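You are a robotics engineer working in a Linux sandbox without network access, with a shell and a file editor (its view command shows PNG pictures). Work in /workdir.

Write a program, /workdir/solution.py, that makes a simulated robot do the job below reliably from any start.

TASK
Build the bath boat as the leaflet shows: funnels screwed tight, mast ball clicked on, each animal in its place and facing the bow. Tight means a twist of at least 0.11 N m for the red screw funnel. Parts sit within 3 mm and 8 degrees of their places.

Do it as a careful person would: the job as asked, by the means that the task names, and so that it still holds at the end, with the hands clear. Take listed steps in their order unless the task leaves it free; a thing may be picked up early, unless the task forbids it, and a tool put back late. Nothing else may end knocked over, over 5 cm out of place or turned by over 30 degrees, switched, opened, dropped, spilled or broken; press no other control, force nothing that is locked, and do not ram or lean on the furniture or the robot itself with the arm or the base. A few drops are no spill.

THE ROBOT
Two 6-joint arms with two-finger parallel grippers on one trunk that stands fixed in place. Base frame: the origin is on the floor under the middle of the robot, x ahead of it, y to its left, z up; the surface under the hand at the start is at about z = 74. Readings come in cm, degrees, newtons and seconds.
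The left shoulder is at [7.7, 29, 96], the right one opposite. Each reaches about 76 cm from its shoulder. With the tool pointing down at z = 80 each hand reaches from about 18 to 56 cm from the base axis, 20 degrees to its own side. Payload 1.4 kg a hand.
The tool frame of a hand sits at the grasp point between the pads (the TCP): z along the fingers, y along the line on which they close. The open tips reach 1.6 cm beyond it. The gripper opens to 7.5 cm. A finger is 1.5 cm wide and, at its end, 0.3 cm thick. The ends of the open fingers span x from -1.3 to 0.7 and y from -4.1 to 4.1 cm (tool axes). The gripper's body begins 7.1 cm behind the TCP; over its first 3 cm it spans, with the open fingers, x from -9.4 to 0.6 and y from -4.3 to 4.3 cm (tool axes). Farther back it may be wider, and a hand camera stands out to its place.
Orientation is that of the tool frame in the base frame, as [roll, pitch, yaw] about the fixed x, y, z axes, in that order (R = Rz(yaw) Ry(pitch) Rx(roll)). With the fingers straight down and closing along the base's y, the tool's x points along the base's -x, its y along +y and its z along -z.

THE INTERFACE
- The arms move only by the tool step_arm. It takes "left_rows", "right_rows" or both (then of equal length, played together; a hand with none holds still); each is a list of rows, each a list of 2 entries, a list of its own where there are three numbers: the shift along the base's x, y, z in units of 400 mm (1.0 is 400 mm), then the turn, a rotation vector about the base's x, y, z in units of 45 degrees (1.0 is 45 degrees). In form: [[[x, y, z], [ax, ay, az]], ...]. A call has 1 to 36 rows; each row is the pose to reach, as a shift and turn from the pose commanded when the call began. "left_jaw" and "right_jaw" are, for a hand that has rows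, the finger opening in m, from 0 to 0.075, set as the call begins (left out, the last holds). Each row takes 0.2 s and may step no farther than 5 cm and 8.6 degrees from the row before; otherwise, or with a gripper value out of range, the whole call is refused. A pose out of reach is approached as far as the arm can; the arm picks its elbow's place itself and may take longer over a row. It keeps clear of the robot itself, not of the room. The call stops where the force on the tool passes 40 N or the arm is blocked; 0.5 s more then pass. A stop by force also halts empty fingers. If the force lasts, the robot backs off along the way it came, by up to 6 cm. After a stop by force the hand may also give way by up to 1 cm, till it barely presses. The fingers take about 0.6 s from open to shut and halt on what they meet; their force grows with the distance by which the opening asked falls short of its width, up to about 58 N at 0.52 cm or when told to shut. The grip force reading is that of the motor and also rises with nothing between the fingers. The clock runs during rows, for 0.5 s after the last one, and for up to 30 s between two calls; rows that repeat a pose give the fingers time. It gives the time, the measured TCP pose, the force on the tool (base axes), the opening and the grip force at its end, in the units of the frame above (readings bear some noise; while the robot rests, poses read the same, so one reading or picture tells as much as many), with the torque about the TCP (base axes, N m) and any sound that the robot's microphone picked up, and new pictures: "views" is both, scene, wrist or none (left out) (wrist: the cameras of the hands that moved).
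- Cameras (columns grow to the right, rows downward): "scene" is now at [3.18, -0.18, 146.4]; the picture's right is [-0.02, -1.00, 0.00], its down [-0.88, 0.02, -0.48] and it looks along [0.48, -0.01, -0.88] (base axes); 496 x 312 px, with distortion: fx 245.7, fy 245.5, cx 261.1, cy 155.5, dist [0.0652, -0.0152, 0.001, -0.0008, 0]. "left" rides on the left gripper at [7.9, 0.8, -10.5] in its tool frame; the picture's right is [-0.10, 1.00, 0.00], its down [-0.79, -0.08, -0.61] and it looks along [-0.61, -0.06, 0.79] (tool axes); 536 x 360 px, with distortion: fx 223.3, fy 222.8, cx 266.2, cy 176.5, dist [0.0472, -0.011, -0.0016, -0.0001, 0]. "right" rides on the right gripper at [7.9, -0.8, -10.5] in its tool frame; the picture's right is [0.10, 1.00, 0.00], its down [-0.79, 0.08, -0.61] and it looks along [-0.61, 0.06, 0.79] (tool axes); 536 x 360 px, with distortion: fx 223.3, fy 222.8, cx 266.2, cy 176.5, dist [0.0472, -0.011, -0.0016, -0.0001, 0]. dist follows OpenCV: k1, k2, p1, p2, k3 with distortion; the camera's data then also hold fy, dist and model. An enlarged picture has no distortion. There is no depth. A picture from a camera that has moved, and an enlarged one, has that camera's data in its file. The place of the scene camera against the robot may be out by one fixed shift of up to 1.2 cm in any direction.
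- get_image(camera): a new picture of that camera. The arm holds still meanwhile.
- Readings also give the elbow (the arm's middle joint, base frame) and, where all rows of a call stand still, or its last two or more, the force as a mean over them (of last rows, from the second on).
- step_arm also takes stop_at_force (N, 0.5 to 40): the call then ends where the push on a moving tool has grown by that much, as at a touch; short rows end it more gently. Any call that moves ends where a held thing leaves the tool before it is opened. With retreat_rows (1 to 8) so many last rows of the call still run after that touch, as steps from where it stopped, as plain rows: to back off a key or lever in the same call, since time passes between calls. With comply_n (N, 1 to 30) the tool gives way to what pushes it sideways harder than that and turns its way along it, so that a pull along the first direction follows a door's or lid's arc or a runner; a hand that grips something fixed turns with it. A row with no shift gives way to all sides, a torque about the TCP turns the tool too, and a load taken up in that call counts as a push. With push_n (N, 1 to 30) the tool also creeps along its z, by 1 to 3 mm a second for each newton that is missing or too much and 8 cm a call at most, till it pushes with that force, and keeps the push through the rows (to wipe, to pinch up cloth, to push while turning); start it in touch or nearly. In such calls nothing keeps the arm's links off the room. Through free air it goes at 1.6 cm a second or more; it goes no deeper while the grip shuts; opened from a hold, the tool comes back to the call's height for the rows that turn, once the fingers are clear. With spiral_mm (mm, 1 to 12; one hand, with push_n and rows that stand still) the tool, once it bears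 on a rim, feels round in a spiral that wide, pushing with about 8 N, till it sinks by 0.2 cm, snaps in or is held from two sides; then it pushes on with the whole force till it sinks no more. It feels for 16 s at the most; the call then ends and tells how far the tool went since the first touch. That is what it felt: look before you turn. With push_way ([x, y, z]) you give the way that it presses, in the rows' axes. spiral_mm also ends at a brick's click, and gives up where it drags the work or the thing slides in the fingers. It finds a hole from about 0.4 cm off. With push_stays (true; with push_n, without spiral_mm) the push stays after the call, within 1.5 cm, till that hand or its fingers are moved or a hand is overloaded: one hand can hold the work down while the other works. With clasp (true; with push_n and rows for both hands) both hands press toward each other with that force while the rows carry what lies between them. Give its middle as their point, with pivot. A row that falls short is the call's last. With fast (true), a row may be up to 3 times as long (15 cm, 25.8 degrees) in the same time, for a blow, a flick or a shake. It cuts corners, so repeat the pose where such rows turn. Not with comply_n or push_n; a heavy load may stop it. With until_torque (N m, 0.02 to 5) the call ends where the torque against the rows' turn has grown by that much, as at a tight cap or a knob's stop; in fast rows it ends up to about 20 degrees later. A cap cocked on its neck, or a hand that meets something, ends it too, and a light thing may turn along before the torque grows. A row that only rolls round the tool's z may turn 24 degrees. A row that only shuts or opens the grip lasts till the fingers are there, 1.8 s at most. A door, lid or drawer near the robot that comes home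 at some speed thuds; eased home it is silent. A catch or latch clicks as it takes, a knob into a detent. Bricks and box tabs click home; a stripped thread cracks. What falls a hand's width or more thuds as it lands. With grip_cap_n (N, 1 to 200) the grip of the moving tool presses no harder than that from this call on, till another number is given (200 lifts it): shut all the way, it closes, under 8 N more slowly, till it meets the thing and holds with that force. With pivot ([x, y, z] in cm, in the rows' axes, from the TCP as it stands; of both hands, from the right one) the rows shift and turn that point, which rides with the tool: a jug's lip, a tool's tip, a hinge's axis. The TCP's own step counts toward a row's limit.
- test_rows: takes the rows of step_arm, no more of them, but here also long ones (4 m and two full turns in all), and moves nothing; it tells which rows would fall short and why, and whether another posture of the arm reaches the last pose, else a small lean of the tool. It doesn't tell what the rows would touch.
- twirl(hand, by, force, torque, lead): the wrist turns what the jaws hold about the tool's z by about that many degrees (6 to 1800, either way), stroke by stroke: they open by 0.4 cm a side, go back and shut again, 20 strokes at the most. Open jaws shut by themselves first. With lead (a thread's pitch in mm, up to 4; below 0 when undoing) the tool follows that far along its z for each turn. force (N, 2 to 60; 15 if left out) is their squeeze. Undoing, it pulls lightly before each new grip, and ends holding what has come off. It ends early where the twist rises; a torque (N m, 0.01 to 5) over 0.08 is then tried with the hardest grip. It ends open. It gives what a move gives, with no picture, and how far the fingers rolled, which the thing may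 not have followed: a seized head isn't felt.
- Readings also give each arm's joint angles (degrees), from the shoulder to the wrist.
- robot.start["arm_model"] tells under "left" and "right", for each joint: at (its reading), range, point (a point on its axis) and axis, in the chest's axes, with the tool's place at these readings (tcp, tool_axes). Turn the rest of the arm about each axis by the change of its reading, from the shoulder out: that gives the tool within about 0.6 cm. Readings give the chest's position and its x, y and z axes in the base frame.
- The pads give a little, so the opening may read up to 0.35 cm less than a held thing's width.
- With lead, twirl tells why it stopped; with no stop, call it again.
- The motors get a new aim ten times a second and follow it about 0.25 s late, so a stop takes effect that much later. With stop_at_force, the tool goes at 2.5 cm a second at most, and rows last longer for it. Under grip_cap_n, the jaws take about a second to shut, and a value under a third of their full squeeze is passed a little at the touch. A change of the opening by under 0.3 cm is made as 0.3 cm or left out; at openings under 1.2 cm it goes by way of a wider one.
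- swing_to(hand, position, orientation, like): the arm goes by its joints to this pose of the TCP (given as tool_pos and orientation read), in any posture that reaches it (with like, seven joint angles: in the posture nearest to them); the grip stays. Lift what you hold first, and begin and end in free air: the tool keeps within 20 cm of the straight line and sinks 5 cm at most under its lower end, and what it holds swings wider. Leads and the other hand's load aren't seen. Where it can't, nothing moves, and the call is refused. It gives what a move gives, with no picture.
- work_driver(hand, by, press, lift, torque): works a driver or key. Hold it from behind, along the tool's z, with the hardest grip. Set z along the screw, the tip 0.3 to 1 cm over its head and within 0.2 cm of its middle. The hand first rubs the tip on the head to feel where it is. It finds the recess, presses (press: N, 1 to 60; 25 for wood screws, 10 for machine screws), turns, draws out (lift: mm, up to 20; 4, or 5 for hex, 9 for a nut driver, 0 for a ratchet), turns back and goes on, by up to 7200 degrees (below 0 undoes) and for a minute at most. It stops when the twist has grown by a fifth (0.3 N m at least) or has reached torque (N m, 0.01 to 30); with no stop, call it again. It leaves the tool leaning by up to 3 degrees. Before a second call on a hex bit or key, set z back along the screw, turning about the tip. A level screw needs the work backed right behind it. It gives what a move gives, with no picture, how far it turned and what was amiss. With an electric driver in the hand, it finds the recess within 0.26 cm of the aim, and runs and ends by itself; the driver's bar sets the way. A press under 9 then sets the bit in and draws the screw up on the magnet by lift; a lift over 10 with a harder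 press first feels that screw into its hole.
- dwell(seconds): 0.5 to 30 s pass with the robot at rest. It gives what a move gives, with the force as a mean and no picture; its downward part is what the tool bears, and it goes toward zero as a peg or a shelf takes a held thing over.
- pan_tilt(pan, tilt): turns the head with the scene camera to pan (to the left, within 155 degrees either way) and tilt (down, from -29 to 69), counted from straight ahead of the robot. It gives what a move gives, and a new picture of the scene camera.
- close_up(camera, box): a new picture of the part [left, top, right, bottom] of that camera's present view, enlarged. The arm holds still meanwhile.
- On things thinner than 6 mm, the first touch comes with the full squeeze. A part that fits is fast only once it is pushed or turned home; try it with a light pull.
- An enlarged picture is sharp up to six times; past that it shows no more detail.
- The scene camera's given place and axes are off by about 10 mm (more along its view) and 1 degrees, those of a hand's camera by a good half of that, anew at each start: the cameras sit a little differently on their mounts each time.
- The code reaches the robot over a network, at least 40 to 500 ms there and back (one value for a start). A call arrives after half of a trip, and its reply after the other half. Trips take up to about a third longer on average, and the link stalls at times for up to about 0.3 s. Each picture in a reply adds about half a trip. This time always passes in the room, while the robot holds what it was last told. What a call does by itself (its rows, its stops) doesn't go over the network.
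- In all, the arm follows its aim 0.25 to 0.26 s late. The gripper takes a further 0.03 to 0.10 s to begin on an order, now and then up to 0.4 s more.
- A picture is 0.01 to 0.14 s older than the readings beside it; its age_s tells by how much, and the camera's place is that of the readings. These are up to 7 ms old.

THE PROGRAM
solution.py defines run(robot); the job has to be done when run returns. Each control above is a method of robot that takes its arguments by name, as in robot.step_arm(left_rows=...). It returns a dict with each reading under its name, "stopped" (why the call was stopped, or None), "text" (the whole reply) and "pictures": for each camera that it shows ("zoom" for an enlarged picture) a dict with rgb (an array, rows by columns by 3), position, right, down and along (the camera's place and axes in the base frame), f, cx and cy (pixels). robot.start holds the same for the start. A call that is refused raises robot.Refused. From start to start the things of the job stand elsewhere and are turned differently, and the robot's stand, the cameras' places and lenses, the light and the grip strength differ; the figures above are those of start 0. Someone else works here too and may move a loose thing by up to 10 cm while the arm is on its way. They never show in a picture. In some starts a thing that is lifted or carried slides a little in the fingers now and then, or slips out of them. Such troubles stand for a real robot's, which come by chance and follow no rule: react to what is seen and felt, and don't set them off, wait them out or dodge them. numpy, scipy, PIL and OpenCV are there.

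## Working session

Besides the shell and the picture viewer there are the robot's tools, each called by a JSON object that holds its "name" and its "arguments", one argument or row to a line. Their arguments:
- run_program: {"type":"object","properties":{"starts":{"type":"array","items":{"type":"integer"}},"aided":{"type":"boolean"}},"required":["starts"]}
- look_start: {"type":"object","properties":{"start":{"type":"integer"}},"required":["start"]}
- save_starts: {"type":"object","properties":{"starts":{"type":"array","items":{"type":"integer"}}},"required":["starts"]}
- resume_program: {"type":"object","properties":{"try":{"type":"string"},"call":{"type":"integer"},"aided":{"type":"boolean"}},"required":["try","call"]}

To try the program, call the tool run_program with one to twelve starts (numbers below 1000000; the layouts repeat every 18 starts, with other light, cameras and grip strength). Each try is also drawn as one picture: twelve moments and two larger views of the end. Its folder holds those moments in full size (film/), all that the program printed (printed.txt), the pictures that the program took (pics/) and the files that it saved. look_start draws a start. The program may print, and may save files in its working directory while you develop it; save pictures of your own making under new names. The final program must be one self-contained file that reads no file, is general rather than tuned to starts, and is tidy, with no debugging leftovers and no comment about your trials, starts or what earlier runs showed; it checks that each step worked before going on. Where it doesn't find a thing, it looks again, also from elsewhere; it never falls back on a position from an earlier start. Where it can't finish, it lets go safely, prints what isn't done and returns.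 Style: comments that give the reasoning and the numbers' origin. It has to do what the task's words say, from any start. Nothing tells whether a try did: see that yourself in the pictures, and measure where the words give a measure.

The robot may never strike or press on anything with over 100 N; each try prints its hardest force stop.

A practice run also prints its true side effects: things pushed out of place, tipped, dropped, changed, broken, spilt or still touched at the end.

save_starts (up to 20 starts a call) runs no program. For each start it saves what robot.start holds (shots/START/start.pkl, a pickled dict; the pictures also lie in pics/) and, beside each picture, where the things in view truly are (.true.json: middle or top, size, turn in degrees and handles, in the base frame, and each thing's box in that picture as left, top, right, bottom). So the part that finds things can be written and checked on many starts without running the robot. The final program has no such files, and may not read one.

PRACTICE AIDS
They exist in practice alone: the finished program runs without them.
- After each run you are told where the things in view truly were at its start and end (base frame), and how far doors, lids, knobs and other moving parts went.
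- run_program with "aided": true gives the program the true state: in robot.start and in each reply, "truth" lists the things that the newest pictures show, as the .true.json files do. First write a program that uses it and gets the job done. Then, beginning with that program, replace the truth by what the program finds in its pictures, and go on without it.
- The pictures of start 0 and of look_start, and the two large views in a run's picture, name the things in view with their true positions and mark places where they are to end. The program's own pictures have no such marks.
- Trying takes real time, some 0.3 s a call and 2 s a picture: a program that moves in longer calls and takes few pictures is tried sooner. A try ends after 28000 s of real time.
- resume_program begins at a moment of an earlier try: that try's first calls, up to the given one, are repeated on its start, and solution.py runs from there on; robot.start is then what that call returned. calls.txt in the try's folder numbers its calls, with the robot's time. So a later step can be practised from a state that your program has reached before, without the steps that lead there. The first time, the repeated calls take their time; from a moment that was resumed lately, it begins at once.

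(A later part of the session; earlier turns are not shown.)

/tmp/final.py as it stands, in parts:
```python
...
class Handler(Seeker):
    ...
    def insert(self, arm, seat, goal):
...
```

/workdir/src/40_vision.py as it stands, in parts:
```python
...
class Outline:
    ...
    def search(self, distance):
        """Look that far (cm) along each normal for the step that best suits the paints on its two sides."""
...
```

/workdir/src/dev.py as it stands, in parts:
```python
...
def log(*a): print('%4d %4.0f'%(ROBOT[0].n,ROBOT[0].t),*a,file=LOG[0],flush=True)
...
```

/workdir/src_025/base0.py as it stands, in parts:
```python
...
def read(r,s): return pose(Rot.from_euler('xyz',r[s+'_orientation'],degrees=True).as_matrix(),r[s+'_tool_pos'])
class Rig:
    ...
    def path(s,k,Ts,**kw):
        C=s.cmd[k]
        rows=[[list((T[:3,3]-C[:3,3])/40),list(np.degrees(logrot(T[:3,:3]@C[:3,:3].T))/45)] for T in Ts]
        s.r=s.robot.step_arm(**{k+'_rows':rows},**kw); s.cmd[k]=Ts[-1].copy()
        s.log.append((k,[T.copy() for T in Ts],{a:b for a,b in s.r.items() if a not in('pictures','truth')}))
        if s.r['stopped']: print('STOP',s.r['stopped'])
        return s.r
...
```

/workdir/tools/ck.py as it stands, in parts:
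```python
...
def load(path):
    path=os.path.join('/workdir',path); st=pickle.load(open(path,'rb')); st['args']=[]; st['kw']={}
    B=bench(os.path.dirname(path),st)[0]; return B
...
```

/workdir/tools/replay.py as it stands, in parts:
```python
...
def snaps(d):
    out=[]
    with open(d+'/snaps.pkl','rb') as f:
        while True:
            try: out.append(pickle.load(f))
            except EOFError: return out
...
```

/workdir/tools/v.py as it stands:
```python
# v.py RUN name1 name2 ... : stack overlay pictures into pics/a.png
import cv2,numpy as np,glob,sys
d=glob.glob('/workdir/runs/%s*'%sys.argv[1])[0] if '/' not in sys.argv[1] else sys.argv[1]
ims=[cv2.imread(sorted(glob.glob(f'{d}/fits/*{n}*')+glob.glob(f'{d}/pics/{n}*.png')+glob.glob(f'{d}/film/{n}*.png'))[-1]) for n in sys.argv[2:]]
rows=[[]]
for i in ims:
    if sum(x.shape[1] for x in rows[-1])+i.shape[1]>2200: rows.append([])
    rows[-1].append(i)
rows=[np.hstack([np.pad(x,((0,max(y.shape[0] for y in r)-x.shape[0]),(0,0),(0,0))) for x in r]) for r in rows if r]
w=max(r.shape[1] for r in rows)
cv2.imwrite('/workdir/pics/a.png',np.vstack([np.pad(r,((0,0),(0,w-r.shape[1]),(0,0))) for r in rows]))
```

```bash
cd /workdir/tools && cat > t59.py <<'E'
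import glob,re,numpy as np,collections,sys
cnt=collections.defaultdict(list)
for d in sorted(glob.glob('/workdir/runs/03[5-9]_*')+glob.glob('/workdir/runs/04*')):
    L=open(d+'/log.txt').read().split('\n'); seqs=[]
    for i,l in enumerate(L):
        m=re.search(r' try (.*?) (\d+) \[.*entry (\S+)',l)
        if m:
            if m[2]=='0': seqs.append([m[1],l.split()[0],[]])
            nxt=next((x for x in L[i+1:i+25] if ' measure ' in x),None)
            if nxt:
                s=np.array(re.search(r'\[([^\]]*)\]',nxt)[1].split(),float); seqs[-1][2].append((np.hypot(*s[:2]),s[2]-float(m[3])))
    for name,n,s in seqs:
        cnt[name].append(len(s))
        if len(s)>=6: print(d[-11:],n,name,' '.join('%d/%+d'%(a*100,b*100) for a,b in s))
for k,v in cnt.items(): print(k,len(v),'mean %.1f'%np.mean(v),'max',max(v))
E
python t59.py | cut -c1-170
```

```text
35_start169 1125 ball 25/-19 12/-35 54/+7 38/+5 55/-61 14/-48
035_start50 250 ballast 19/-1 28/+1 33/+2 28/+1 33/+0 7/-69
035_start50 448 funnel 10/+2 10/+1 12/+1 10/+1 11/+1 11/+2 12/+1 10/+2 12/+2 12/+3 12/+3 12/+2
035_start58 320 ballast 17/+10 4/+12 24/+6 22/+10 21/+4 17/+1 7/-58
035_start62 265 ballast 4/+3 18/+0 26/+6 39/+1 12/+6 17/+1 25/+1 42/-1 27/+1 45/+3 39/+1 30/+1
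035_start62 394 deck 31/+6 31/+8 16/+7 15/+4 11/+0 14/+0 4/-3 27/-4 6/-4 3/-4 6/-6 7/-8
035_start64 341 ballast 18/+9 40/+9 38/+10 22/+9 16/+8 29/+9 7/-52
035_start64 1393 lion head 6/-27 21/-7 16/-13 8/-24 15/-13 6/-58
035_start66 272 ballast 26/+1 12/+2 15/+2 8/+3 21/+1 15/+1 9/-69
36_start187 260 ballast 23/+3 36/+3 22/+1 16/+3 10/+5 49/+3 10/+0 28/+1 23/+3 19/+6 15/+0 41/+1
036_start50 568 funnel 11/-12 11/-12 8/-9 9/-6 9/-9 8/-9 9/-10 13/-2 9/-11 11/-13 3/-14
036_start62 243 ballast 16/+7 51/+3 52/+4 28/+3 29/+6 27/-46
036_start64 513 ballast 26/+4 48/+3 15/+4 22/+1 14/+2 31/+1 12/+2 43/+4 16/-1 13/+2 24/+9 37/+1
036_start66 444 funnel 12/-10 11/-8 12/-9 16/-8 12/-8 10/-7 25/-3 9/-8 12/-9 36/+7 6/-10
037_start70 998 ball 3/-8 11/-28 42/+6 3/-17 27/+2 20/+1 15/-6 29/-35 3/-27 13/-9 6/-20 38/+7
037_start78 299 ballast 13/+1 43/+0 34/+4 27/+3 18/+5 11/+1 6/-75
038_start83 256 ballast 27/+1 16/+1 18/-3 31/+0 15/-1 3/-54
038_start84 1319 fox head 6/-6 13/+1 14/-3 10/+3 5/+1 32/+2 38/+97
038_start86 1002 ball 13/+4 18/+2 8/+0 39/+1 32/-1 47/+2 49/-1 18/+2 28/+1 29/-2 43/-4 25/+1
038_start86 1408 fox head 39/-3 18/-7 323/-134 91/+18 14/-10 18/-1 12/-15 10/+8 22/-8 11/-5 12/-16 19/-1
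038_start87 1011 ball 8/-15 7/-33 8/-7 3/-11 6/-23 3/-33 26/-7 10/-24 9/-13 5/-31 10/-22 12/-6
038_start90 247 ballast 14/+6 15/+4 35/+6 14/+1 22/+1 43/-7 30/+12 26/+7 7/+10 6/-61
038_start91 971 ball 46/+11 61/+11 50/+18 41/+5 13/+18 9/+12 40/+15 21/+8 11/+15 24/+9 21/+21 34/+15
wheel 43 mean 1.0 max 1
ballast 49 mean 3.9 max 12
deck 44 mean 1.3 max 12
cabin 43 mean 1.0 max 2
roof 46 mean 1.0 max 2
funnel 85 mean 1.4 max 12
mast 33 mean 1.2 max 2
buoy 67 mean 1.0 max 1
pennant 33 mean 1.1 max 3
ball 37 mean 2.8 max 12
giraffe body 33 mean 1.1 max 2
lion body 32 mean 1.4 max 4
fox body 32 mean 1.2 max 3
giraffe head 32 mean 1.0 max 2
lion head 32 mean 1.3 max 6
fox head 34 mean 1.9 max 12
```

```bash
cd /workdir && for k in 84 86; do echo "#### $k"; sed -n '/=====.* 19 fox head/,/=====.* 20 /p' runs/038_start$k/log.txt | grep -v " attempt \|see boat\|press\|inspect2" | cut -c1-150 | sed 's/drift.*//' | grep -v " load .* 0\.[6-9]" | head -48; done
```

```text
#### 84
1292 2245 ===== 19 fox head
1296 2256 refind fox head 0.87 [0.11 0.07 0.  ] [-0.  -0.  -0.1] 0.00
1299 2263 come down fox head [-0.09 -0.07 -0.04]
1300 2265 grip fox head right 9.36 tilt 22.00 miss [ 0.02 -0.12 -0.03] width 3.70 2.70 [  21.   69.   39.   64.   22. -110.]
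1303 2267 load fox head 0.51 [-0.68 -0.27 -0.2 ] [0.3 1.2 2.6]
1307 2281 observer left -3.40 [-16.  43.  34.  83.  41.  57.]
1313 2291 load fox head 0.41 [-0.09  0.01 -0.02] [-0.2 -3.6 -0.5]
1313 2291 measure fox head [-0.06 -0.03  1.63] 4.54 0.65 ['0.38', '0.63', '0.79', '0.56'] 
1318 2297 load fox head 0.40 [-0.01  0.   -0.01] [ 0.2 -0.5 -0.2]
1318 2297 measure fox head [-0.03  0.02  1.62] 1.07 0.43 ['0.41', '0.70', '0.80', '1.00'] 
1319 2302 try fox head 0 [-0.04 -0.02  0.79] 0.53 -0.09 entry 0.90 aside [0. 0.] [0. 0.]
1323 2302 load fox head 0.37 [-0.01 -0.   -0.01] [ 0.4 -0.3 -0. ]
1323 2302 measure fox head [0.06 0.03 0.84] 0.70 -0.04 ['0.39', '0.68', '0.82', '0.50'] 
1324 2308 try fox head 1 [-0.12  0.01  0.86] 0.46 -0.31 entry 0.90 aside [-0.02 -0.01] [-0.  0.]
1328 2308 load fox head 0.38 [-0.  0. -0.] [ 0.1 -0.3 -0.4]
1328 2308 measure fox head [-0.12  0.05  0.91] 0.42 0.35 ['0.35', '0.64', '0.80', '0.50'] 
1329 2314 try fox head 2 [ 0.06 -0.17  0.89] 0.30 -0.36 entry 0.90 aside [ 0.02 -0.02] [ 0. -0.]
1333 2314 load fox head 0.34 [-0.   -0.01  0.  ] [ 0.1 -0.4  0.3]
1333 2314 measure fox head [ 0.13 -0.06  0.87] 0.43 -1.24 ['0.32', '0.66', '0.81', '0.56'] 
1334 2320 try fox head 3 [-0.04  0.01  0.9 ] 0.64 -0.29 entry 0.90 aside [-0.02 -0.  ] [0.02 0.02]
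1338 2320 load fox head 0.37 [-0.    0.01 -0.01] [ 0.2 -0.  -0. ]
1338 2320 measure fox head [-0.1   0.02  0.93] 0.68 0.61 ['0.35', '0.67', '0.83', '0.75'] 
1339 2326 try fox head 4 [-0.12 -0.08  0.91] 1.32 -0.80 entry 0.90 aside [ 0.02 -0.  ] [-0.04 -0.01]
1343 2326 load fox head 0.37 [ 0.   -0.01  0.  ] [-0.1 -0.1  0.2]
1343 2326 measure fox head [0.03 0.05 0.91] 1.17 -2.03 ['0.33', '0.69', '0.81', '0.56'] 
1344 2332 try fox head 5 [-0.04 -0.08  1.  ] 0.51 -0.50 entry 0.90 aside [-0.01 -0.02] [ 0.04 -0.03]
1348 2332 load fox head 0.38 [-0.   -0.01  0.02] [ 0.1 -0.2  0.3]
1348 2332 measure fox head [-0.19 -0.26  0.92] 0.54 -0.54 ['0.38', '0.69', '0.77', '0.36'] 
1349 2339 try fox head 6 [ 0.15 -0.12  0.84] 0.38 -0.26 entry 0.90 aside [0.07 0.05] [-0.02  0.06]
1353 2339 load fox head 0.30 [ 0.   -0.01  0.  ] [ 0.  -0.   0.1]
1353 2339 TROUBLE the fox head isn't in the fingers
1363 2373 survey []  MISSING ['fox head']
1364 2373 survey [('fox head', array([ 60.6, -19.2]))]  MISSING []
1369 2387 refind fox head 0.81 [0.16 0.1  0.  ] [-0.  -0.   0.1] 0.00
1372 2394 come down fox head [ 0.02  0.02 -0.15]
1373 2396 grip fox head right 11.45 tilt 38.00 miss [-0.09 -0.03 -0.12] width 2.80 2.70 [18. 59. 56. 39. 30. 46.]
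1380 2412 observer left -3.67 [-57.  -4.  92.  74. -35. -60.]
1386 2420 measure fox head [-0.08  0.38  1.88] 0.65 -0.24 ['0.68', '0.76', '0.75', '0.67'] 
1391 2424 measure fox head [-0.09 -0.04  1.4 ] 0.25 0.28 ['0.65', '0.79', '0.79', '0.66'] 
1392 2429 try fox head 0 [-0.25 -0.14  0.76] 1.25 -0.27 entry 0.90 aside [0. 0.] [0. 0.]
1396 2429 measure fox head [-0.16 -0.01  0.85] 1.90 -0.78 ['0.67', '0.75', '0.76', '0.77'] 
1397 2433 try fox head 1 [-0.09  0.03  0.83] 0.35 -0.21 entry 0.90 aside [0.05 0.  ] [-0.  0.]
1401 2433 measure fox head [-0.18 -0.    0.83] 0.32 0.03 ['0.68', '0.74', '0.79', '0.72'] 
1402 2437 try fox head 2 [0.17 0.01 0.3 ] 0.26 -0.30 entry 0.90 aside [0.1 0. ] [ 0. -0.]
1406 2437 measure fox head [-0.1  -0.11  0.19] 2.43 0.76 ['0.66', '0.70', '0.74', '0.74'] 
1407 2441 down fox head [-0.01  0.04 -0.08] 0.38 -0.06
1413 2445 locate fox head [0.04 0.02 3.82] y-0.0 l0.2 0.77 hull 0.50 [36.45 -3.11 74.  ] y-96.9 l0.0
1413 2445 confirm fox head [0.04 0.02 0.02] 0.20 -0.04 0.77
#### 86
1342 2620 ===== 19 fox head
1346 2632 refind fox head 0.77 [ 0.17 -0.35  0.  ] [-0.  -0.   0.2] 0.00
1349 2641 come down fox head [ 0.29 -0.07  0.15]
1350 2644 come down fox head [-0.4   0.07 -0.51]
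1351 2646 come down fox head [0.01 0.   0.08]
1352 2648 grip fox head right 0.48 tilt 20.00 miss [0.03 0.   0.07] width 2.80 2.69 [ -4.  67.  36.  54.  -6. -13.]
1355 2650 stopover fox head [ 51.22 -24.    74.  ] y-135.0 l0.0 inf 6.23
1357 2659 observer left -4.90 [-35.  47.  61.  27.  37.  39.]
1371 2679 confirm fox head [-0.05  0.11  0.  ] 0.01 0.33 0.80
1376 2694 refind fox head 0.79 [-0.01 -0.08 -0.  ] [-0.   0.  -0.2] 0.01
1379 2701 come down fox head [-0.01 -0.03 -0.16]
1380 2704 grip fox head right 6.01 tilt 0.01 miss [-0.02  0.02 -0.16] width 2.80 2.72 [ 10.  64.  42.  71.  -1. -19.]
1386 2715 observer left -3.72 [ 2. 29. 70. 58. 57. 71.]
1392 2724 measure fox head [ 0.28 -0.18  1.74] 1.49 -0.65 ['0.66', '0.75', '0.77', '0.00'] 
1397 2731 measure fox head [ 0.1  -0.22  0.94] 0.76 -0.31 ['0.65', '0.81', '0.74', '0.00'] 
1402 2737 measure fox head [ 0.1  -0.19  0.85] 0.86 0.27 ['0.61', '0.83', '0.76', '0.00'] 
1407 2743 measure fox head [-0.05  0.02  1.94] 0.76 0.05 ['0.65', '0.77', '0.79', '0.00'] 
1408 2749 try fox head 0 [0.25 0.14 0.81] 0.68 -0.25 entry 0.90 aside [0. 0.] [0. 0.]
1412 2749 measure fox head [0.34 0.21 0.87] 1.63 -0.55 ['0.65', '0.80', '0.77', '0.00'] 
1413 2754 try fox head 1 [-0.26  0.22  0.86] 1.29 -0.14 entry 0.90 aside [-0.1  -0.06] [-0.  0.]
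1417 2754 measure fox head [-0.18  0.04  0.83] 1.79 0.57 ['0.62', '0.78', '0.79', '0.00'] 
1418 2761 try fox head 2 [-1.88  1.91 -0.3 ] 5.93 0.08 entry 0.90 aside [-0.05 -0.07] [ 0. -0.]
1422 2761 measure fox head [-2.13  2.43 -0.44] 6.45 0.04 ['0.66', '0.67', '0.74', '0.00'] 
1423 2766 try fox head 3 [-0.37  0.53  0.85] 2.40 0.14 entry 0.90 aside [ 0.05 -0.17] [0.02 0.02]
1427 2766 measure fox head [-0.57  0.72  1.08] 1.47 -1.49 ['0.65', '0.36', '0.76', '0.00'] 
1428 2772 try fox head 4 [0.13 0.09 0.81] 1.48 -0.08 entry 0.90 aside [ 0.15 -0.27] [-0.04 -0.01]
1432 2772 measure fox head [0.09 0.11 0.79] 2.26 -0.20 ['0.63', '0.70', '0.72', '0.00'] 
1433 2779 try fox head 5 [ 0.12 -0.05  0.9 ] 1.22 -0.02 entry 0.90 aside [ 0.12 -0.31] [ 0.04 -0.03]
1437 2779 measure fox head [ 0.18 -0.04  0.89] 0.96 -0.50 ['0.67', '0.73', '0.77', '0.00'] 
1438 2784 try fox head 6 [-0.09  0.18  0.82] 1.49 -0.19 entry 0.90 aside [ 0.08 -0.3 ] [-0.02  0.06]
1442 2784 measure fox head [0.   0.12 0.75] 1.99 0.46 ['0.64', '0.73', '0.74', '0.00'] 
1443 2791 try fox head 7 [-0.04 -0.03  0.95] 1.42 -0.05 entry 0.90 aside [ 0.07 -0.32] [-0.03 -0.06]
1447 2791 measure fox head [-0.1  -0.02  0.99] 1.11 -0.53 ['0.68', '0.71', '0.75', '0.00'] 
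1448 2796 try fox head 8 [0.2  0.03 0.83] 1.00 -0.51 entry 0.90 aside [ 0.09 -0.33] [0.07 0.03]
1452 2796 measure fox head [0.22 0.02 0.81] 1.49 0.03 ['0.69', '0.70', '0.77', '0.00'] 
1453 2802 try fox head 9 [-0.03 -0.02  0.82] 1.10 -0.09 entry 0.90 aside [ 0.05 -0.33] [-0.07  0.03]
1457 2802 measure fox head [-0.11  0.02  0.85] 0.78 -0.16 ['0.68', '0.75', '0.73', '0.00'] 
1458 2807 try fox head 10 [-0.06  0.13  0.79] 1.45 -0.05 entry 0.90 aside [ 0.06 -0.33] [ 0.04 -0.08]
1462 2807 measure fox head [0.   0.12 0.74] 1.93 -0.06 ['0.65', '0.74', '0.74', '0.00'] 
1463 2813 try fox head 11 [-0.14  0.04  0.84] 1.51 -0.07 entry 0.90 aside [ 0.07 -0.38] [0.03 0.09]
1467 2813 measure fox head [-0.19  0.04  0.89] 1.22 -0.51 ['0.65', '0.70', '0.75', '0.00'] 
1467 2813 TROUBLE the fox head doesn't find its place
1469 2825 stopover fox head [ 38.72 -33.    74.  ] y-165.0 l0.0 inf 5.96
1471 2835 observer left -4.96 [-59.  28. 106. -21.  15.  10.]
1485 2856 confirm fox head [-0.02  0.02  0.  ] 0.00 -0.54 0.62
1490 2872 refind fox head 0.82 [-0.01 -0.02  0.  ] [-0.  -0.   0.8] 0.01
1493 2879 come down fox head [ 0.11 -0.   -0.08]
1494 2881 grip fox head right 5.95 tilt 10.00 miss [ 0.08 -0.05 -0.1 ] width 2.80 2.69 [ -6.  30. 105.  33.   3.  25.]
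```

```bash
cd /workdir && cat tools/at.sh; sed -n '1417,1419p;1423,1424p' runs/038_start86/calls.txt | cut -c1-900; python - <<'E'
import sys; sys.path.insert(0,'/workdir/tools')
from replay import *
d='/workdir/runs/038_start86'
for st in snaps(d):
    if 1385<=st['n']<=1440 and st['what']=='measure':
        a=st['arms'][1]; print(st['n'],np.degrees(a['q']).round(1),np.degrees(a['q']-a['target']).round(1),a['bias'].round(2),np.degrees(st['arms'][0]['q']).round())
E
cd /workdir; python tools/v.py runs/038_start86 1417_measure 1422_measure
```

```text
#!/bin/bash
# at.sh RUN_startK FROM TO : log lines between two call numbers
awk -v a=$2 -v b=$3 '$1+0>=a && $1+0<=b' /workdir/runs/$1/log.txt | grep -v "${4:- load \| attempt \|CHECKP\|survey \[\]  MISSING \[\]}" | sed "s/ drift .*//; s/ \+/ /g; s/'//g" | cut -c1-150
1417 2756.2 s close_up
1418 2760.8 s step_arm
1419 2761.1 s get_image
1423 2766.2 s step_arm
1424 2766.6 s get_image
1388 [ 42.8  62.   20.9  93.6  -2.9 -30.2] [-0.1 -0.4  0.7 -0.4  0.1  0.1] [-0.05  0.06  0.04  0.    0.   -0.  ] [ 2. 28. 71. 58. 57. 71.]
1393 [ 43.5  63.8  19.3  93.9  -1.5 -30.1] [ 0.  -0.3  2.2 -1.4 -0.1  0. ] [ 0.02  0.1   0.62  0.   -0.   -0.  ] [ 2. 28. 71. 58. 57. 71.]
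1398 [ 43.4  64.8  17.5  95.   -1.6 -30.6] [ 0.   1.2 -0.7  0.5 -0.  -0.2] [ 0.09  0.13  0.7   0.01 -0.02 -0.  ] [ 2. 28. 71. 58. 57. 71.]
1403 [ 43.4  62.6  19.2  94.   -1.6 -30.6] [-0.  -1.7  2.6 -1.5 -0.2 -0.1] [ 0.1   0.13  0.44  0.01 -0.01  0.  ] [ 2. 28. 71. 58. 57. 71.]
1408 [ 43.3  62.3  22.6  91.4  -0.9 -30.3] [-0.1 -1.   0.8 -0.1  0.6  0.1] [ 0.1   0.13  0.44  0.01 -0.01  0.  ] [ 2. 28. 71. 58. 57. 71.]
1413 [ 44.   65.9  15.6  95.   -0.3 -30. ] [-0.  -1.4  1.3 -1.2  0.3  0.1] [ 0.1   0.13  0.44  0.01 -0.01  0.  ] [ 2. 28. 71. 58. 57. 71.]
1418 [ 43.8  70.4   8.8  93.2  -0.6 -29.6] [-0.  -2.3  5.3 -8.9  0.1  0.1] [ 0.1   0.13  0.44  0.01 -0.01  0.  ] [ 2. 28. 71. 58. 57. 71.]
1423 [ 44.1  65.3  16.5  94.7   0.2 -29.5] [-0.  -1.6  1.6 -2.3  0.3 -0.1] [ 0.1   0.13  0.44  0.01 -0.01  0.  ] [ 2. 28. 71. 58. 57. 71.]
1428 [ 44.3  59.5  28.2  88.7   0.5 -30.8] [-0.2 -1.8  2.2 -1.8  0.4 -0.1] [ 0.1   0.13  0.44  0.01 -0.01  0.  ] [ 2. 28. 71. 58. 57. 71.]
1433 [ 44.2  60.9  25.4  91.1  -0.2 -31.1] [-0.2 -1.5  1.4 -1.1 -0.  -0.2] [ 0.1   0.13  0.44  0.01 -0.01  0.  ] [ 2. 28. 71. 58. 57. 71.]
1438 [ 44.4  61.5  24.4  91.    0.2 -31.2] [-0.1 -1.1  0.7 -1.1  0.4  0.1] [ 0.1   0.13  0.44  0.01 -0.01  0.  ] [ 2. 28. 71. 58. 57. 71.]
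```

View /workdir/pics/a.png

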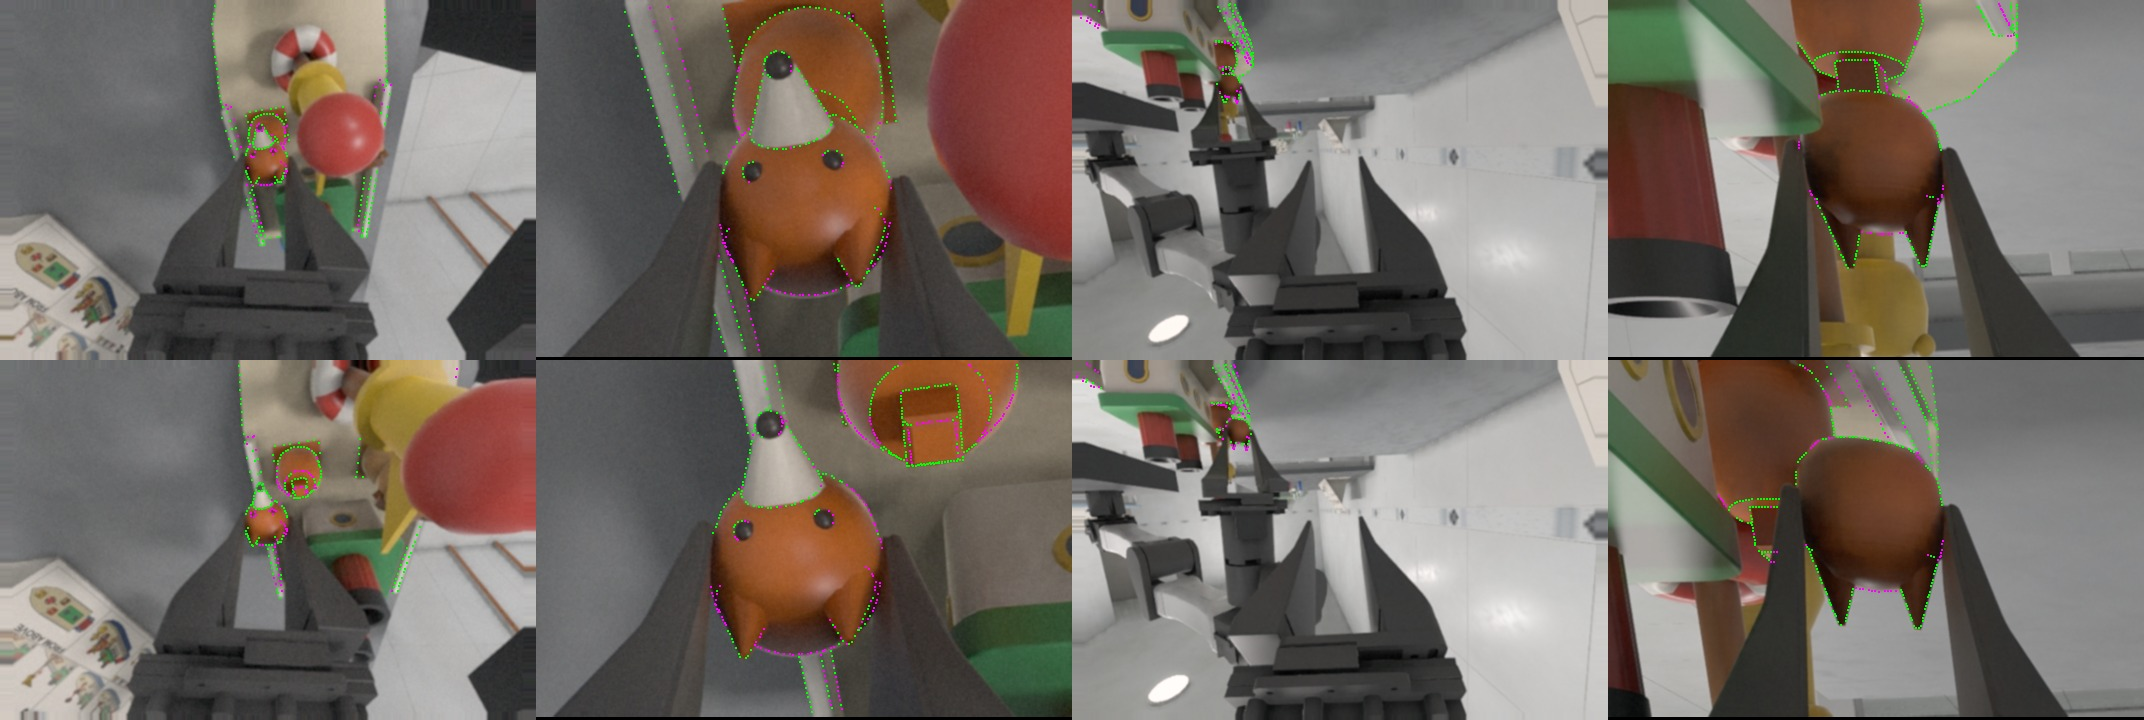

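```bash
cd /workdir/tools && cat > t60.py <<'E'
from replay import *
import re
rows=[]
for d in sorted(glob.glob('/workdir/runs/03[5-9]_*')+glob.glob('/workdir/runs/04*')):
    if not os.path.exists(d+'/snaps.pkl'): continue
    S={s['n']:s for s in snaps(d) if s['what']=='measure'}; seqs=[]
    for l in open(d+'/log.txt'):
        m=re.search(r' try (.*?) (\d+) \[',l)
        if m and int(l.split()[0]) in S:
            s=S[int(l.split()[0])]; a=s['arms'][s['args'][0][1]]
            if m[2]=='0': seqs.append([m[1],d[-11:],l.split()[0],np.degrees(a['target']).round(),0,s['args'][0][1]])
            if seqs: seqs[-1][4]+=1
    rows+=seqs
pickle.dump(rows,open('/tmp/tries.pkl','wb'))
for lo,hi in((0,22),(22,30),(30,36),(36,45),(45,60),(60,80),(80,180)):
    r=[x for x in rows if lo<=x[3][2]<hi and x[0] not in('ballast','wheel','buoy','cabin','roof','deck','funnel')]
    print(lo,hi,len(r),'%.1f'%np.mean([x[4] for x in r]) if r else '',[x[4] for x in r if x[4]>2])
for x in rows:
    if x[3][2]<36 or x[4]>3 and x[0] not in('ballast','funnel'): print(*x)
print('ballast'); 
for x in sorted([x for x in rows if x[0]=='ballast'],key=lambda x:x[4]): print(x[4],x[5],x[3],end=' | ')
E
python t60.py | cut -c1-3000
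```

```text
0 22 0  []
22 30 2 6.5 [12]
30 36 3 2.3 [4]
36 45 14 2.4 [4, 3, 12]
45 60 66 2.1 [6, 3, 3, 12, 4, 3, 7, 12, 3, 12, 3, 3]
60 80 93 1.1 [3, 3]
80 180 120 1.2 [6]
ball 35_start169 1125 [-61.  35.  58.  85. -11. 108.] 6 0
fox body 035_start50 1264 [ 38.  63.  33.  85. -12.  75.] 2 1
fox head 035_start50 1463 [47. 55. 38. 75. -2. -6.] 4 1
deck 035_start62 394 [-55.  31.  71.  79.   1.  35.] 12 0
roof 035_start63 361 [-56.  53.  35.  82.   6.  29.] 1 0
lion body 035_start63 1168 [-70.  63.  31.  82. -11.  97.] 4 0
lion head 035_start64 1393 [ 52.  26.  89.  56.   3. -47.] 6 1
ballast 035_start67 244 [-56.  73.  25.  92.  -8.  31.] 1 0
ballast 036_start67 236 [-56.  70.  30.  89.  -7.  32.] 2 0
fox body 037_start68 1276 [ 34.  65.  27.  90. -11.  60.] 1 1
ball 037_start70 998 [ -45.   40.   49.   86.   11. -102.] 12 0
ball 037_start70 1085 [-64.  37.  54.  83. -13. 105.] 4 0
ballast 038_start82 311 [-56.  68.  35.  88.  -4.  31.] 4 0
cabin 038_start83 367 [-53.  53.  32.  95.   0.  37.] 1 0
fox head 038_start84 1319 [ 26.  56.  46.  92. -22.  58.] 7 1
ballast 038_start85 250 [-55.  68.  34.  85.  -7.  33.] 5 0
ball 038_start86 1002 [-37.  42.  47.  85.  12. -95.] 12 0
fox body 038_start86 1221 [ 32.  64.  31.  88. -11.  64.] 1 1
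fox head 038_start86 1408 [ 43.  63.  22.  92.  -2. -30.] 12 1
ball 038_start87 1011 [-48.  37.  51.  79.   3.  18.] 12 0
ball 038_start91 971 [ -47.   46.   41.   89.   11. -104.] 12 0
ballast
1 1 [19. 36. 95. 54.  1. 17.] | 1 0 [-57.  61.  44.  61. -17. -56.] | 1 0 [-56.  73.  25.  92.  -8.  31.] | 1 0 [-46.  59.  51.  73.  -1. -50.] | 1 0 [-53.  45.  76.  49. -16. -54.] | 1 0 [-57.  62.  42.  63. -16. -56.] | 1 0 [-47.  59.  51.  73.  -3. -48.] | 1 0 [-48.  63.  42.  77.   2. -48.] | 1 0 [-54.  47.  71.  49. -18. -55.] | 1 0 [-51.  64.  39.  76.  -0. -48.] | 1 1 [ 35.  29. 110.  21. -25. -52.] | 2 0 [-45.  54.  61.  68.   0. -44.] | 2 0 [-47.  57.  55.  67.   2. -49.] | 2 0 [-52.  45.  77.  47. -14. -53.] | 2 0 [-47.  52.  62.  61.  -6. -47.] | 2 0 [-56.  70.  30.  89.  -7.  32.] | 2 0 [-55.  63.  43.  77.  -5.  32.] | 2 0 [-42.  55.  58.  63.  -2. -51.] | 2 0 [-51.  64.  43.  79.  -7.  34.] | 2 0 [-54.  62.  45.  74.   1.  35.] | 2 0 [-52.  58.  55.  76.  -8.  40.] | 2 0 [-54.  61.  49.  80.  -7.  36.] | 2 0 [-48.  54.  58.  62.  -7. -48.] | 3 0 [-46.  61.  46.  76.  -1. -49.] | 3 0 [-46.  58.  52.  72.  -0. -50.] | 3 0 [-48.  64.  41.  78.   1. -48.] | 4 0 [-54.  48.  71.  47. -19. -55.] | 4 0 [-46.  58.  51.  63.  -5. -46.] | 4 0 [-56.  68.  35.  88.  -4.  31.] | 4 0 [-42.  55.  58.  62.  -2. -51.] | 4 0 [-53.  60.  49.  76.  -7.  39.] | 4 0 [-47.  60.  48.  76.  -2. -47.] | 5 0 [-47.  61.  46.  76.  -1. -50.] | 5 0 [-50.  61.  50.  73. -11.  47.] | 5 0 [-46.  58.  52.  71.   4. -50.] | 5 0 [-54.  59.  48.  68.  -9. -50.] | 5 1 [20. 37. 94. 54.  1. 18.] | 5 0 [-55.  68.  34.  85.  -7.  33.] | 6 0 [-51.  67.  37.  82.  -8.  29.] | 6 0 [-55.  69.  36.  87.  -8.  36.] | 6 0 [-58.  62.  42.  63. -16. -57.] | 7 0 [-46.  57.  54.  67.   3. -49.] | 7 0 [-47.  56.  56.  69.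   2. -48.] | 7 0 [-47.  53.  60.  62.  -6. -47.] | 7 0 [-48.  64.  41.  78.   1. -48.] | 10 0 [-48.  57.  55.  68.   4. -51.] | 12 0 [-55.  66.  41.  83.  -6.  36.] | 12 0 [-47.  59.  52.  73.  -1. -50.] | 12 0 [-46.  58.  53.  71.   2. -48.] | 
```

```bash
cd /workdir/tools && python - <<'E'
import pickle
rows=pickle.load(open('/tmp/tries.pkl','rb'))
for name in('ball','fox head','lion head','fox body','lion body'):
    print(name,' '.join('%s%d/%d:%d'%('LR'[x[5]],x[3][2],x[3][1],x[4]) for x in sorted([x for x in rows if x[0]==name],key=lambda x:x[3][2])))
E
sed -n 140,233p ../src/60_planner.py; cat t15.py | head -60
```

```text
ball L37/48:1 L39/45:1 L41/45:1 L41/46:12 L42/42:1 L43/45:2 L44/41:2 L45/43:2 L46/43:2 L47/42:1 L47/42:12 L47/43:3 L48/42:1 L48/39:2 L48/42:2 L49/40:12 L49/41:2 L50/40:2 L50/40:1 L51/38:1 L51/37:12 L51/37:1 L52/38:2 L54/37:4 L54/38:1 L55/37:3 L56/37:1 L58/35:2 L58/35:6 L59/32:1 L61/31:2 R64/30:1 R65/29:1 R78/21:1 R82/18:1 R82/18:1 R83/16:1
fox head R22/63:12 R38/55:4 R42/53:3 L42/53:1 L45/51:1 R46/56:7 L50/49:1 L50/49:1 R51/49:1 R51/47:3 R52/48:1 R53/47:2 R53/47:3 R54/46:2 R56/46:1 R56/47:1 R56/46:1 R56/45:1 R57/45:1 R57/45:1 R59/44:1 R61/42:1 R63/41:1 L63/42:1 R64/42:3 R65/39:1 R67/39:2 R69/37:2 R70/37:1 R70/37:1 R72/36:1 R75/37:1 R78/32:1 R85/27:1
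lion head R65/40:1 R70/37:1 R72/36:1 R78/33:1 R78/34:1 R78/32:1 R79/31:1 R79/32:1 R81/32:1 R81/31:1 R81/31:2 R82/33:1 R82/30:1 R87/27:2 R88/26:1 R89/25:1 R89/26:6 R89/25:1 R90/25:1 R91/24:2 R91/24:1 R91/23:1 R93/23:1 R94/21:1 R94/22:1 R95/19:1 R100/18:1 R100/18:1 R101/17:2 R108/11:1 R110/10:1 R116/6:1
fox body R27/65:1 R31/64:1 R33/63:2 R41/58:2 R44/57:1 R44/57:1 R45/56:1 R45/57:1 R47/55:1 R48/55:1 R51/53:1 R53/53:1 R54/51:2 R54/52:1 R55/51:1 R55/51:1 R55/51:1 R55/51:1 R57/53:1 R57/50:3 R58/50:1 R60/49:1 R60/48:1 R60/47:1 R60/48:1 R61/48:1 R62/47:1 R63/46:1 R64/46:2 R65/46:1 R67/44:1 R75/40:3
lion body L31/63:4 L47/55:2 L52/52:2 L73/40:2 L73/41:1 L76/38:1 L78/38:1 L78/37:2 L79/38:2 L79/37:1 L80/36:1 L80/37:2 L82/35:1 L83/34:1 R85/34:1 L86/34:1 R87/35:2 L87/32:1 L88/30:2 L89/31:1 L90/31:1 L90/30:1 L90/31:1 L91/29:2 L93/31:1 L95/31:1 R98/29:1 R99/25:1 R99/27:1 R100/27:2 R106/23:2 R107/23:1

    def free_places(self, part, xs, ys, yaws, without=(), rest=np.eye(4)):
        """Poses on the table where the part could be put, and its distances from the others."""
        poses = np.array([upright(x, y, TABLE, yaw) for x in xs for y in ys for yaw in yaws]) @ rest
        room, overhang = self.standing_room(part, poses, without)
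        good = (room > 1) & (overhang <= part.kind.radius / 6)
        return poses[good], room[good]

    def stopover(self, part, seat, first=None):
        """Where to put a part down and take it anew if no one grip suits both ends, and the cost.
        first: for each arm that may do the first leg, what its grips cost where the part is now."""
        kind, holder = part.kind, self.holder(part)
        arms = self.free_arms() + ([holder] if holder else [])
        first = first or ({holder: 0} if holder else {arm: self.pick_costs(arm, part, part.T).min(0) for arm in arms})

        def search(poses, room, last):
            best = (np.inf, None)
            for tried, k in enumerate(np.argsort(self.random.uniform(0, 2, len(poses)) - room)[:600]):
                stop = Seat(None, poses[k])
                cost = min((costs + self.place_costs(arm, part, stop)).min() for arm, costs in first.items())
                cost += 0.1 * (5 - room[k]) ** 2
                if cost < best[0]:
                    cost += min((costs + self.pick_costs(arm, part, stop.T)).min() for arm, costs in last.items())
                    best = min(best, (cost, stop), key=lambda option: option[0])
                if tried > 60 and best[0] < 4 + tried / 30:
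                    break
            return best

        xs, ys = np.arange(self.front, 57, 2.5), np.arange(-42, 43, 3.0)
        best = search(*self.free_places(part, xs, ys, [0] if kind.symmetry == ROUND else range(0, kind.symmetry, 15)),
                      self.later_costs(part, seat, arms))
        if best[1] is None and kind.rests and (slant_of(inverse(part.local)) > 56 if holder else not standing(part.T)):
            # It can't be stood up as it lies, so it is first laid down in a handier way.
            places = [self.free_places(part, xs[::2], ys[::2], range(0, 360, 30), rest=rest) for rest in kind.rests]
            best = search(*map(np.concatenate, zip(*places)),
                          {arm: np.where(slant_of(kind.grips) < 52, 3, np.inf) for arm in arms})
        return best

    def viewpoint(self, arm, target, elevations, groups, columns, taken=np.zeros(3)):
        """A posture in which the hand's camera looks down at the target by that many degrees and
        sees most of each group of points. taken: another camera's line of sight, to be crossed."""
        bearing, elevation, distance, aside, ahead = self.random.uniform(
            (0, elevations[0], 20, -40, 0), (360, elevations[1], 38, 40, 30), (3000, 5)).T
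        sights = (turns(2, np.radians(bearing)) @ turns(1, np.radians(elevation)))[:, :, 0]
        poses = np.array([hand_pose(*row) for row in zip(target - distance[:, None] * sights, bearing + aside,
                                                         90 - elevation - ahead)]) @ pose(-arm.camera.local[:3, 3])
        cameras, q = poses @ arm.camera.local, arm.postures(poses)
        # Only the top third of the picture is free of the hand's own fingers.
        u, v = (arm.eye.lens.pixels(np.einsum('nij,ni->nj', cameras[:, :3, :3], sights)) / arm.eye.lens.size).T
        usable = np.flatnonzero((np.abs(u - 0.5) < 0.33) & (np.abs(v - 0.22) < 0.1) & (arm.linkage.margin(q) > 5)
                                & (q[:, 2] < math.radians(125)))
        if len(usable):
            middles, radii = arm_spheres(arm, q[usable], arm.opening)
            usable = usable[(clearance(middles, radii, columns, 4) > 3.5) & (over_table(middles, radii) > 6)][:70]
        things = [thing for thing in self.scenery() if arm.hand not in thing.lineage() and thing is not arm.forearm]
        points = np.vstack(groups)
        weights = [1 / (4 + np.sum((group - target) ** 2, 1)) for group in groups]
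        weights = block_diag(*[weight / weight.sum() for weight in weights])
        costs = {k: distance[k] / 25 + (sights[k] @ taken) ** 2 + 0.1 * q[k, 4] ** 2
                 - 4 * np.sqrt(weights @ visible(arm.eye.lens, cameras[k], points, things)).sum() for k in usable}
        for k in sorted(costs, key=costs.get)[:8]:
            if route(arm, q[k], self.columns(arm, other_arm=self.other(arm).held is not None))[0] > 1.5:
                return costs[k], q[k]
        return np.inf, None

    def building_sites(self):
        """Poses for the hull where the deck lay at first, or close by; the best one first."""
        x, y = self.first_seen[0][:2, 3]
        poses, room = self.free_places(self.hull, x + np.arange(-6, 12), y + np.arange(-12, 13, 1.5),
                                       (-102, -96, -90, -84, -78), [self.deck] * (not self.hull.done))
        return poses[np.argsort(awkwardness(poses) + 0.35 * np.maximum(3.5 - room, 0) ** 2)]

    def seat(self, part):
        hull, deck = self.hull, self.deck
        placed = {other.name: other for other in self.parts if other.done}
        second = part.name in placed
        animal, _, piece = part.name.partition(' ')
        if piece == 'body':
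            return Seat(deck, upright(*SOCKETS[animal], DECK_TOP - SOCKET_DEPTH), SOCKET_DEPTH)
        if piece == 'head':
            body = placed[animal + ' body']
            return Seat(body, pose((0, 0, body.kind.height - PEG)), PEG)
        if part.name == 'mast':
            return Seat(deck, pose((MAST_X, 0, DECK_TOP - SOCKET_DEPTH)), SOCKET_DEPTH)
        if part.name in ('buoy', 'pennant', 'ball'):
            z = {'buoy': 1.6 + 1.2 * second, 'pennant': 8.5, 'ball': 11.55}[part.name]
            return Seat(placed['mast'], pose((0, 0, z)), 12.7 - z)
        if part.name == 'ballast':
            return Seat(hull, pose((1.5, 0, 0.45)), 0.8, fall=0.25)
        if part.name == 'wheel':   # its paddles enter between the bearings before the axle does
            return Seat(hull, pose((-16.8, 0, 1.06)), 3.45, AXLE, 0.8)
        x, z = {'deck': (0, 4.5), 'cabin': (-7.5, 4.5 + DECK_TOP), 'roof': (-7.5, 8.5 + DECK_TOP),
                'funnel': (POSTS[not second], 9.5 + DECK_TOP)}[part.name]
        return Seat(hull, pose((x, 0, z)), 12.3 - z, (-7.5 if part is deck else 0, 0, 0))
from lib import *
import lib
lib.trace=lambda *a:0
class R: pass
class Planned(Exception): pass
for n in map(int,sys.argv[1:] or range(18)):
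    R.start=pickle.load(open(f'shots/{n}/start.pkl','rb')); B=Builder(R); t0=time.time()
    for k,T in map(true_pose,truth(n)):
        p=next((p for p in B.parts if p.name==k and not p.known),None)
        if p: p.local=T; p.known=True
    for a in B.arms: a.q=a.target=a.linkage.backward(hand_pose((22,46*a.sign,98),45*a.sign,15)); a.update_frames()
    B.first_seen=[B.deck.T]; B.front=min(p.points()[:,0].min() for p in B.parts if p.known); site=B.site=B.building_sites()[0]; out=['site %s %.0f'%(site[:2,3].round(),yaw_of(site))]
    def tr(p,seat,arms):
        c,arm,*_=B.best_grip(p,B.later_costs(p,seat,arms))
        if c>8:
            c2,stop=B.stopover(p,seat); out.append('%s %.0f/%.0f'%(p.name,c,c2))
    hull,deck,right=B.hull,B.deck,B.arms[1]
    first, start = {right: B.pick_costs(right, deck, deck.T).min(0)}, hull.local
    hull.local = site; c0,stop=B.stopover(deck, B.seat(deck), first)
    later = B.later_costs(deck, stop or B.seat(deck), [right]); hull.local = start
    c,arm,t,k=B.best_grip(B.deck,later); arm.held=B.deck; B.deck.parent=arm.hand; B.deck.local=inverse(B.deck.kind.grips[k]); arm.opening=.4
    B.deck.known=False; tr(B.hull,Seat(None,site),B.arms[:1]); B.hull.local=site; B.hull.done=True; B.deck.known=True
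    c,stop=B.stopover(B.deck,B.seat(B.deck)); out.append('deck aside %.1f %.1f %s %.0f'%(c0,c,stop.T[:2,3].round(),yaw_of(stop.T)) if stop else 'NO DECK PLACE'); arm.held=None; B.deck.parent=None; B.deck.local=stop.T
    def grasp(part,later): raise Planned(B.best_grip(part,later))
    B.grasp=grasp; tows=[]
    for k in ORDER[1:]:
        p=next(p for p in B.parts if p.name==k and not p.done); seat=B.seat(p)
        if k in('wheel','cabin','roof','mast','ball','fox head'):
            for _ in range(50):
                d=B.random.uniform(-7,7,2); T=shifted(site,(*d,0))@upright(0,0,0,B.random.uniform(-45,45))
                if B.standing_room(hull,T[None])[0][0]>.5 and awkwardness(T)>awkwardness(site)+.7: break
            hull.local=T
            pl=B.tow_plan(); tows.append("%s%.0f"%(pl[1].name[0],B.best_grip(*pl[1:])[0]) if pl else "-")
            hull.local=site
        if p.known: tr(p,seat,B.arms)
        p.local=seat.local; p.parent=seat.support; p.known=p.done=True
    pennant=[p for p in B.parts if p.name=='pennant'][0]; hands=pennant.T@np.array([row[0] for row in grips((-2.9, 0, 2.3), 0, (0, 180), (0.6,))])
    print(n,'; '.join(out),'tows',*tows,'trim',['%.1f'%posture_costs(a,hands,4.,B.obstacles(a,pennant),0).min() for a in B.arms],'%.0fs'%(time.time()-t0),flush=True)
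```

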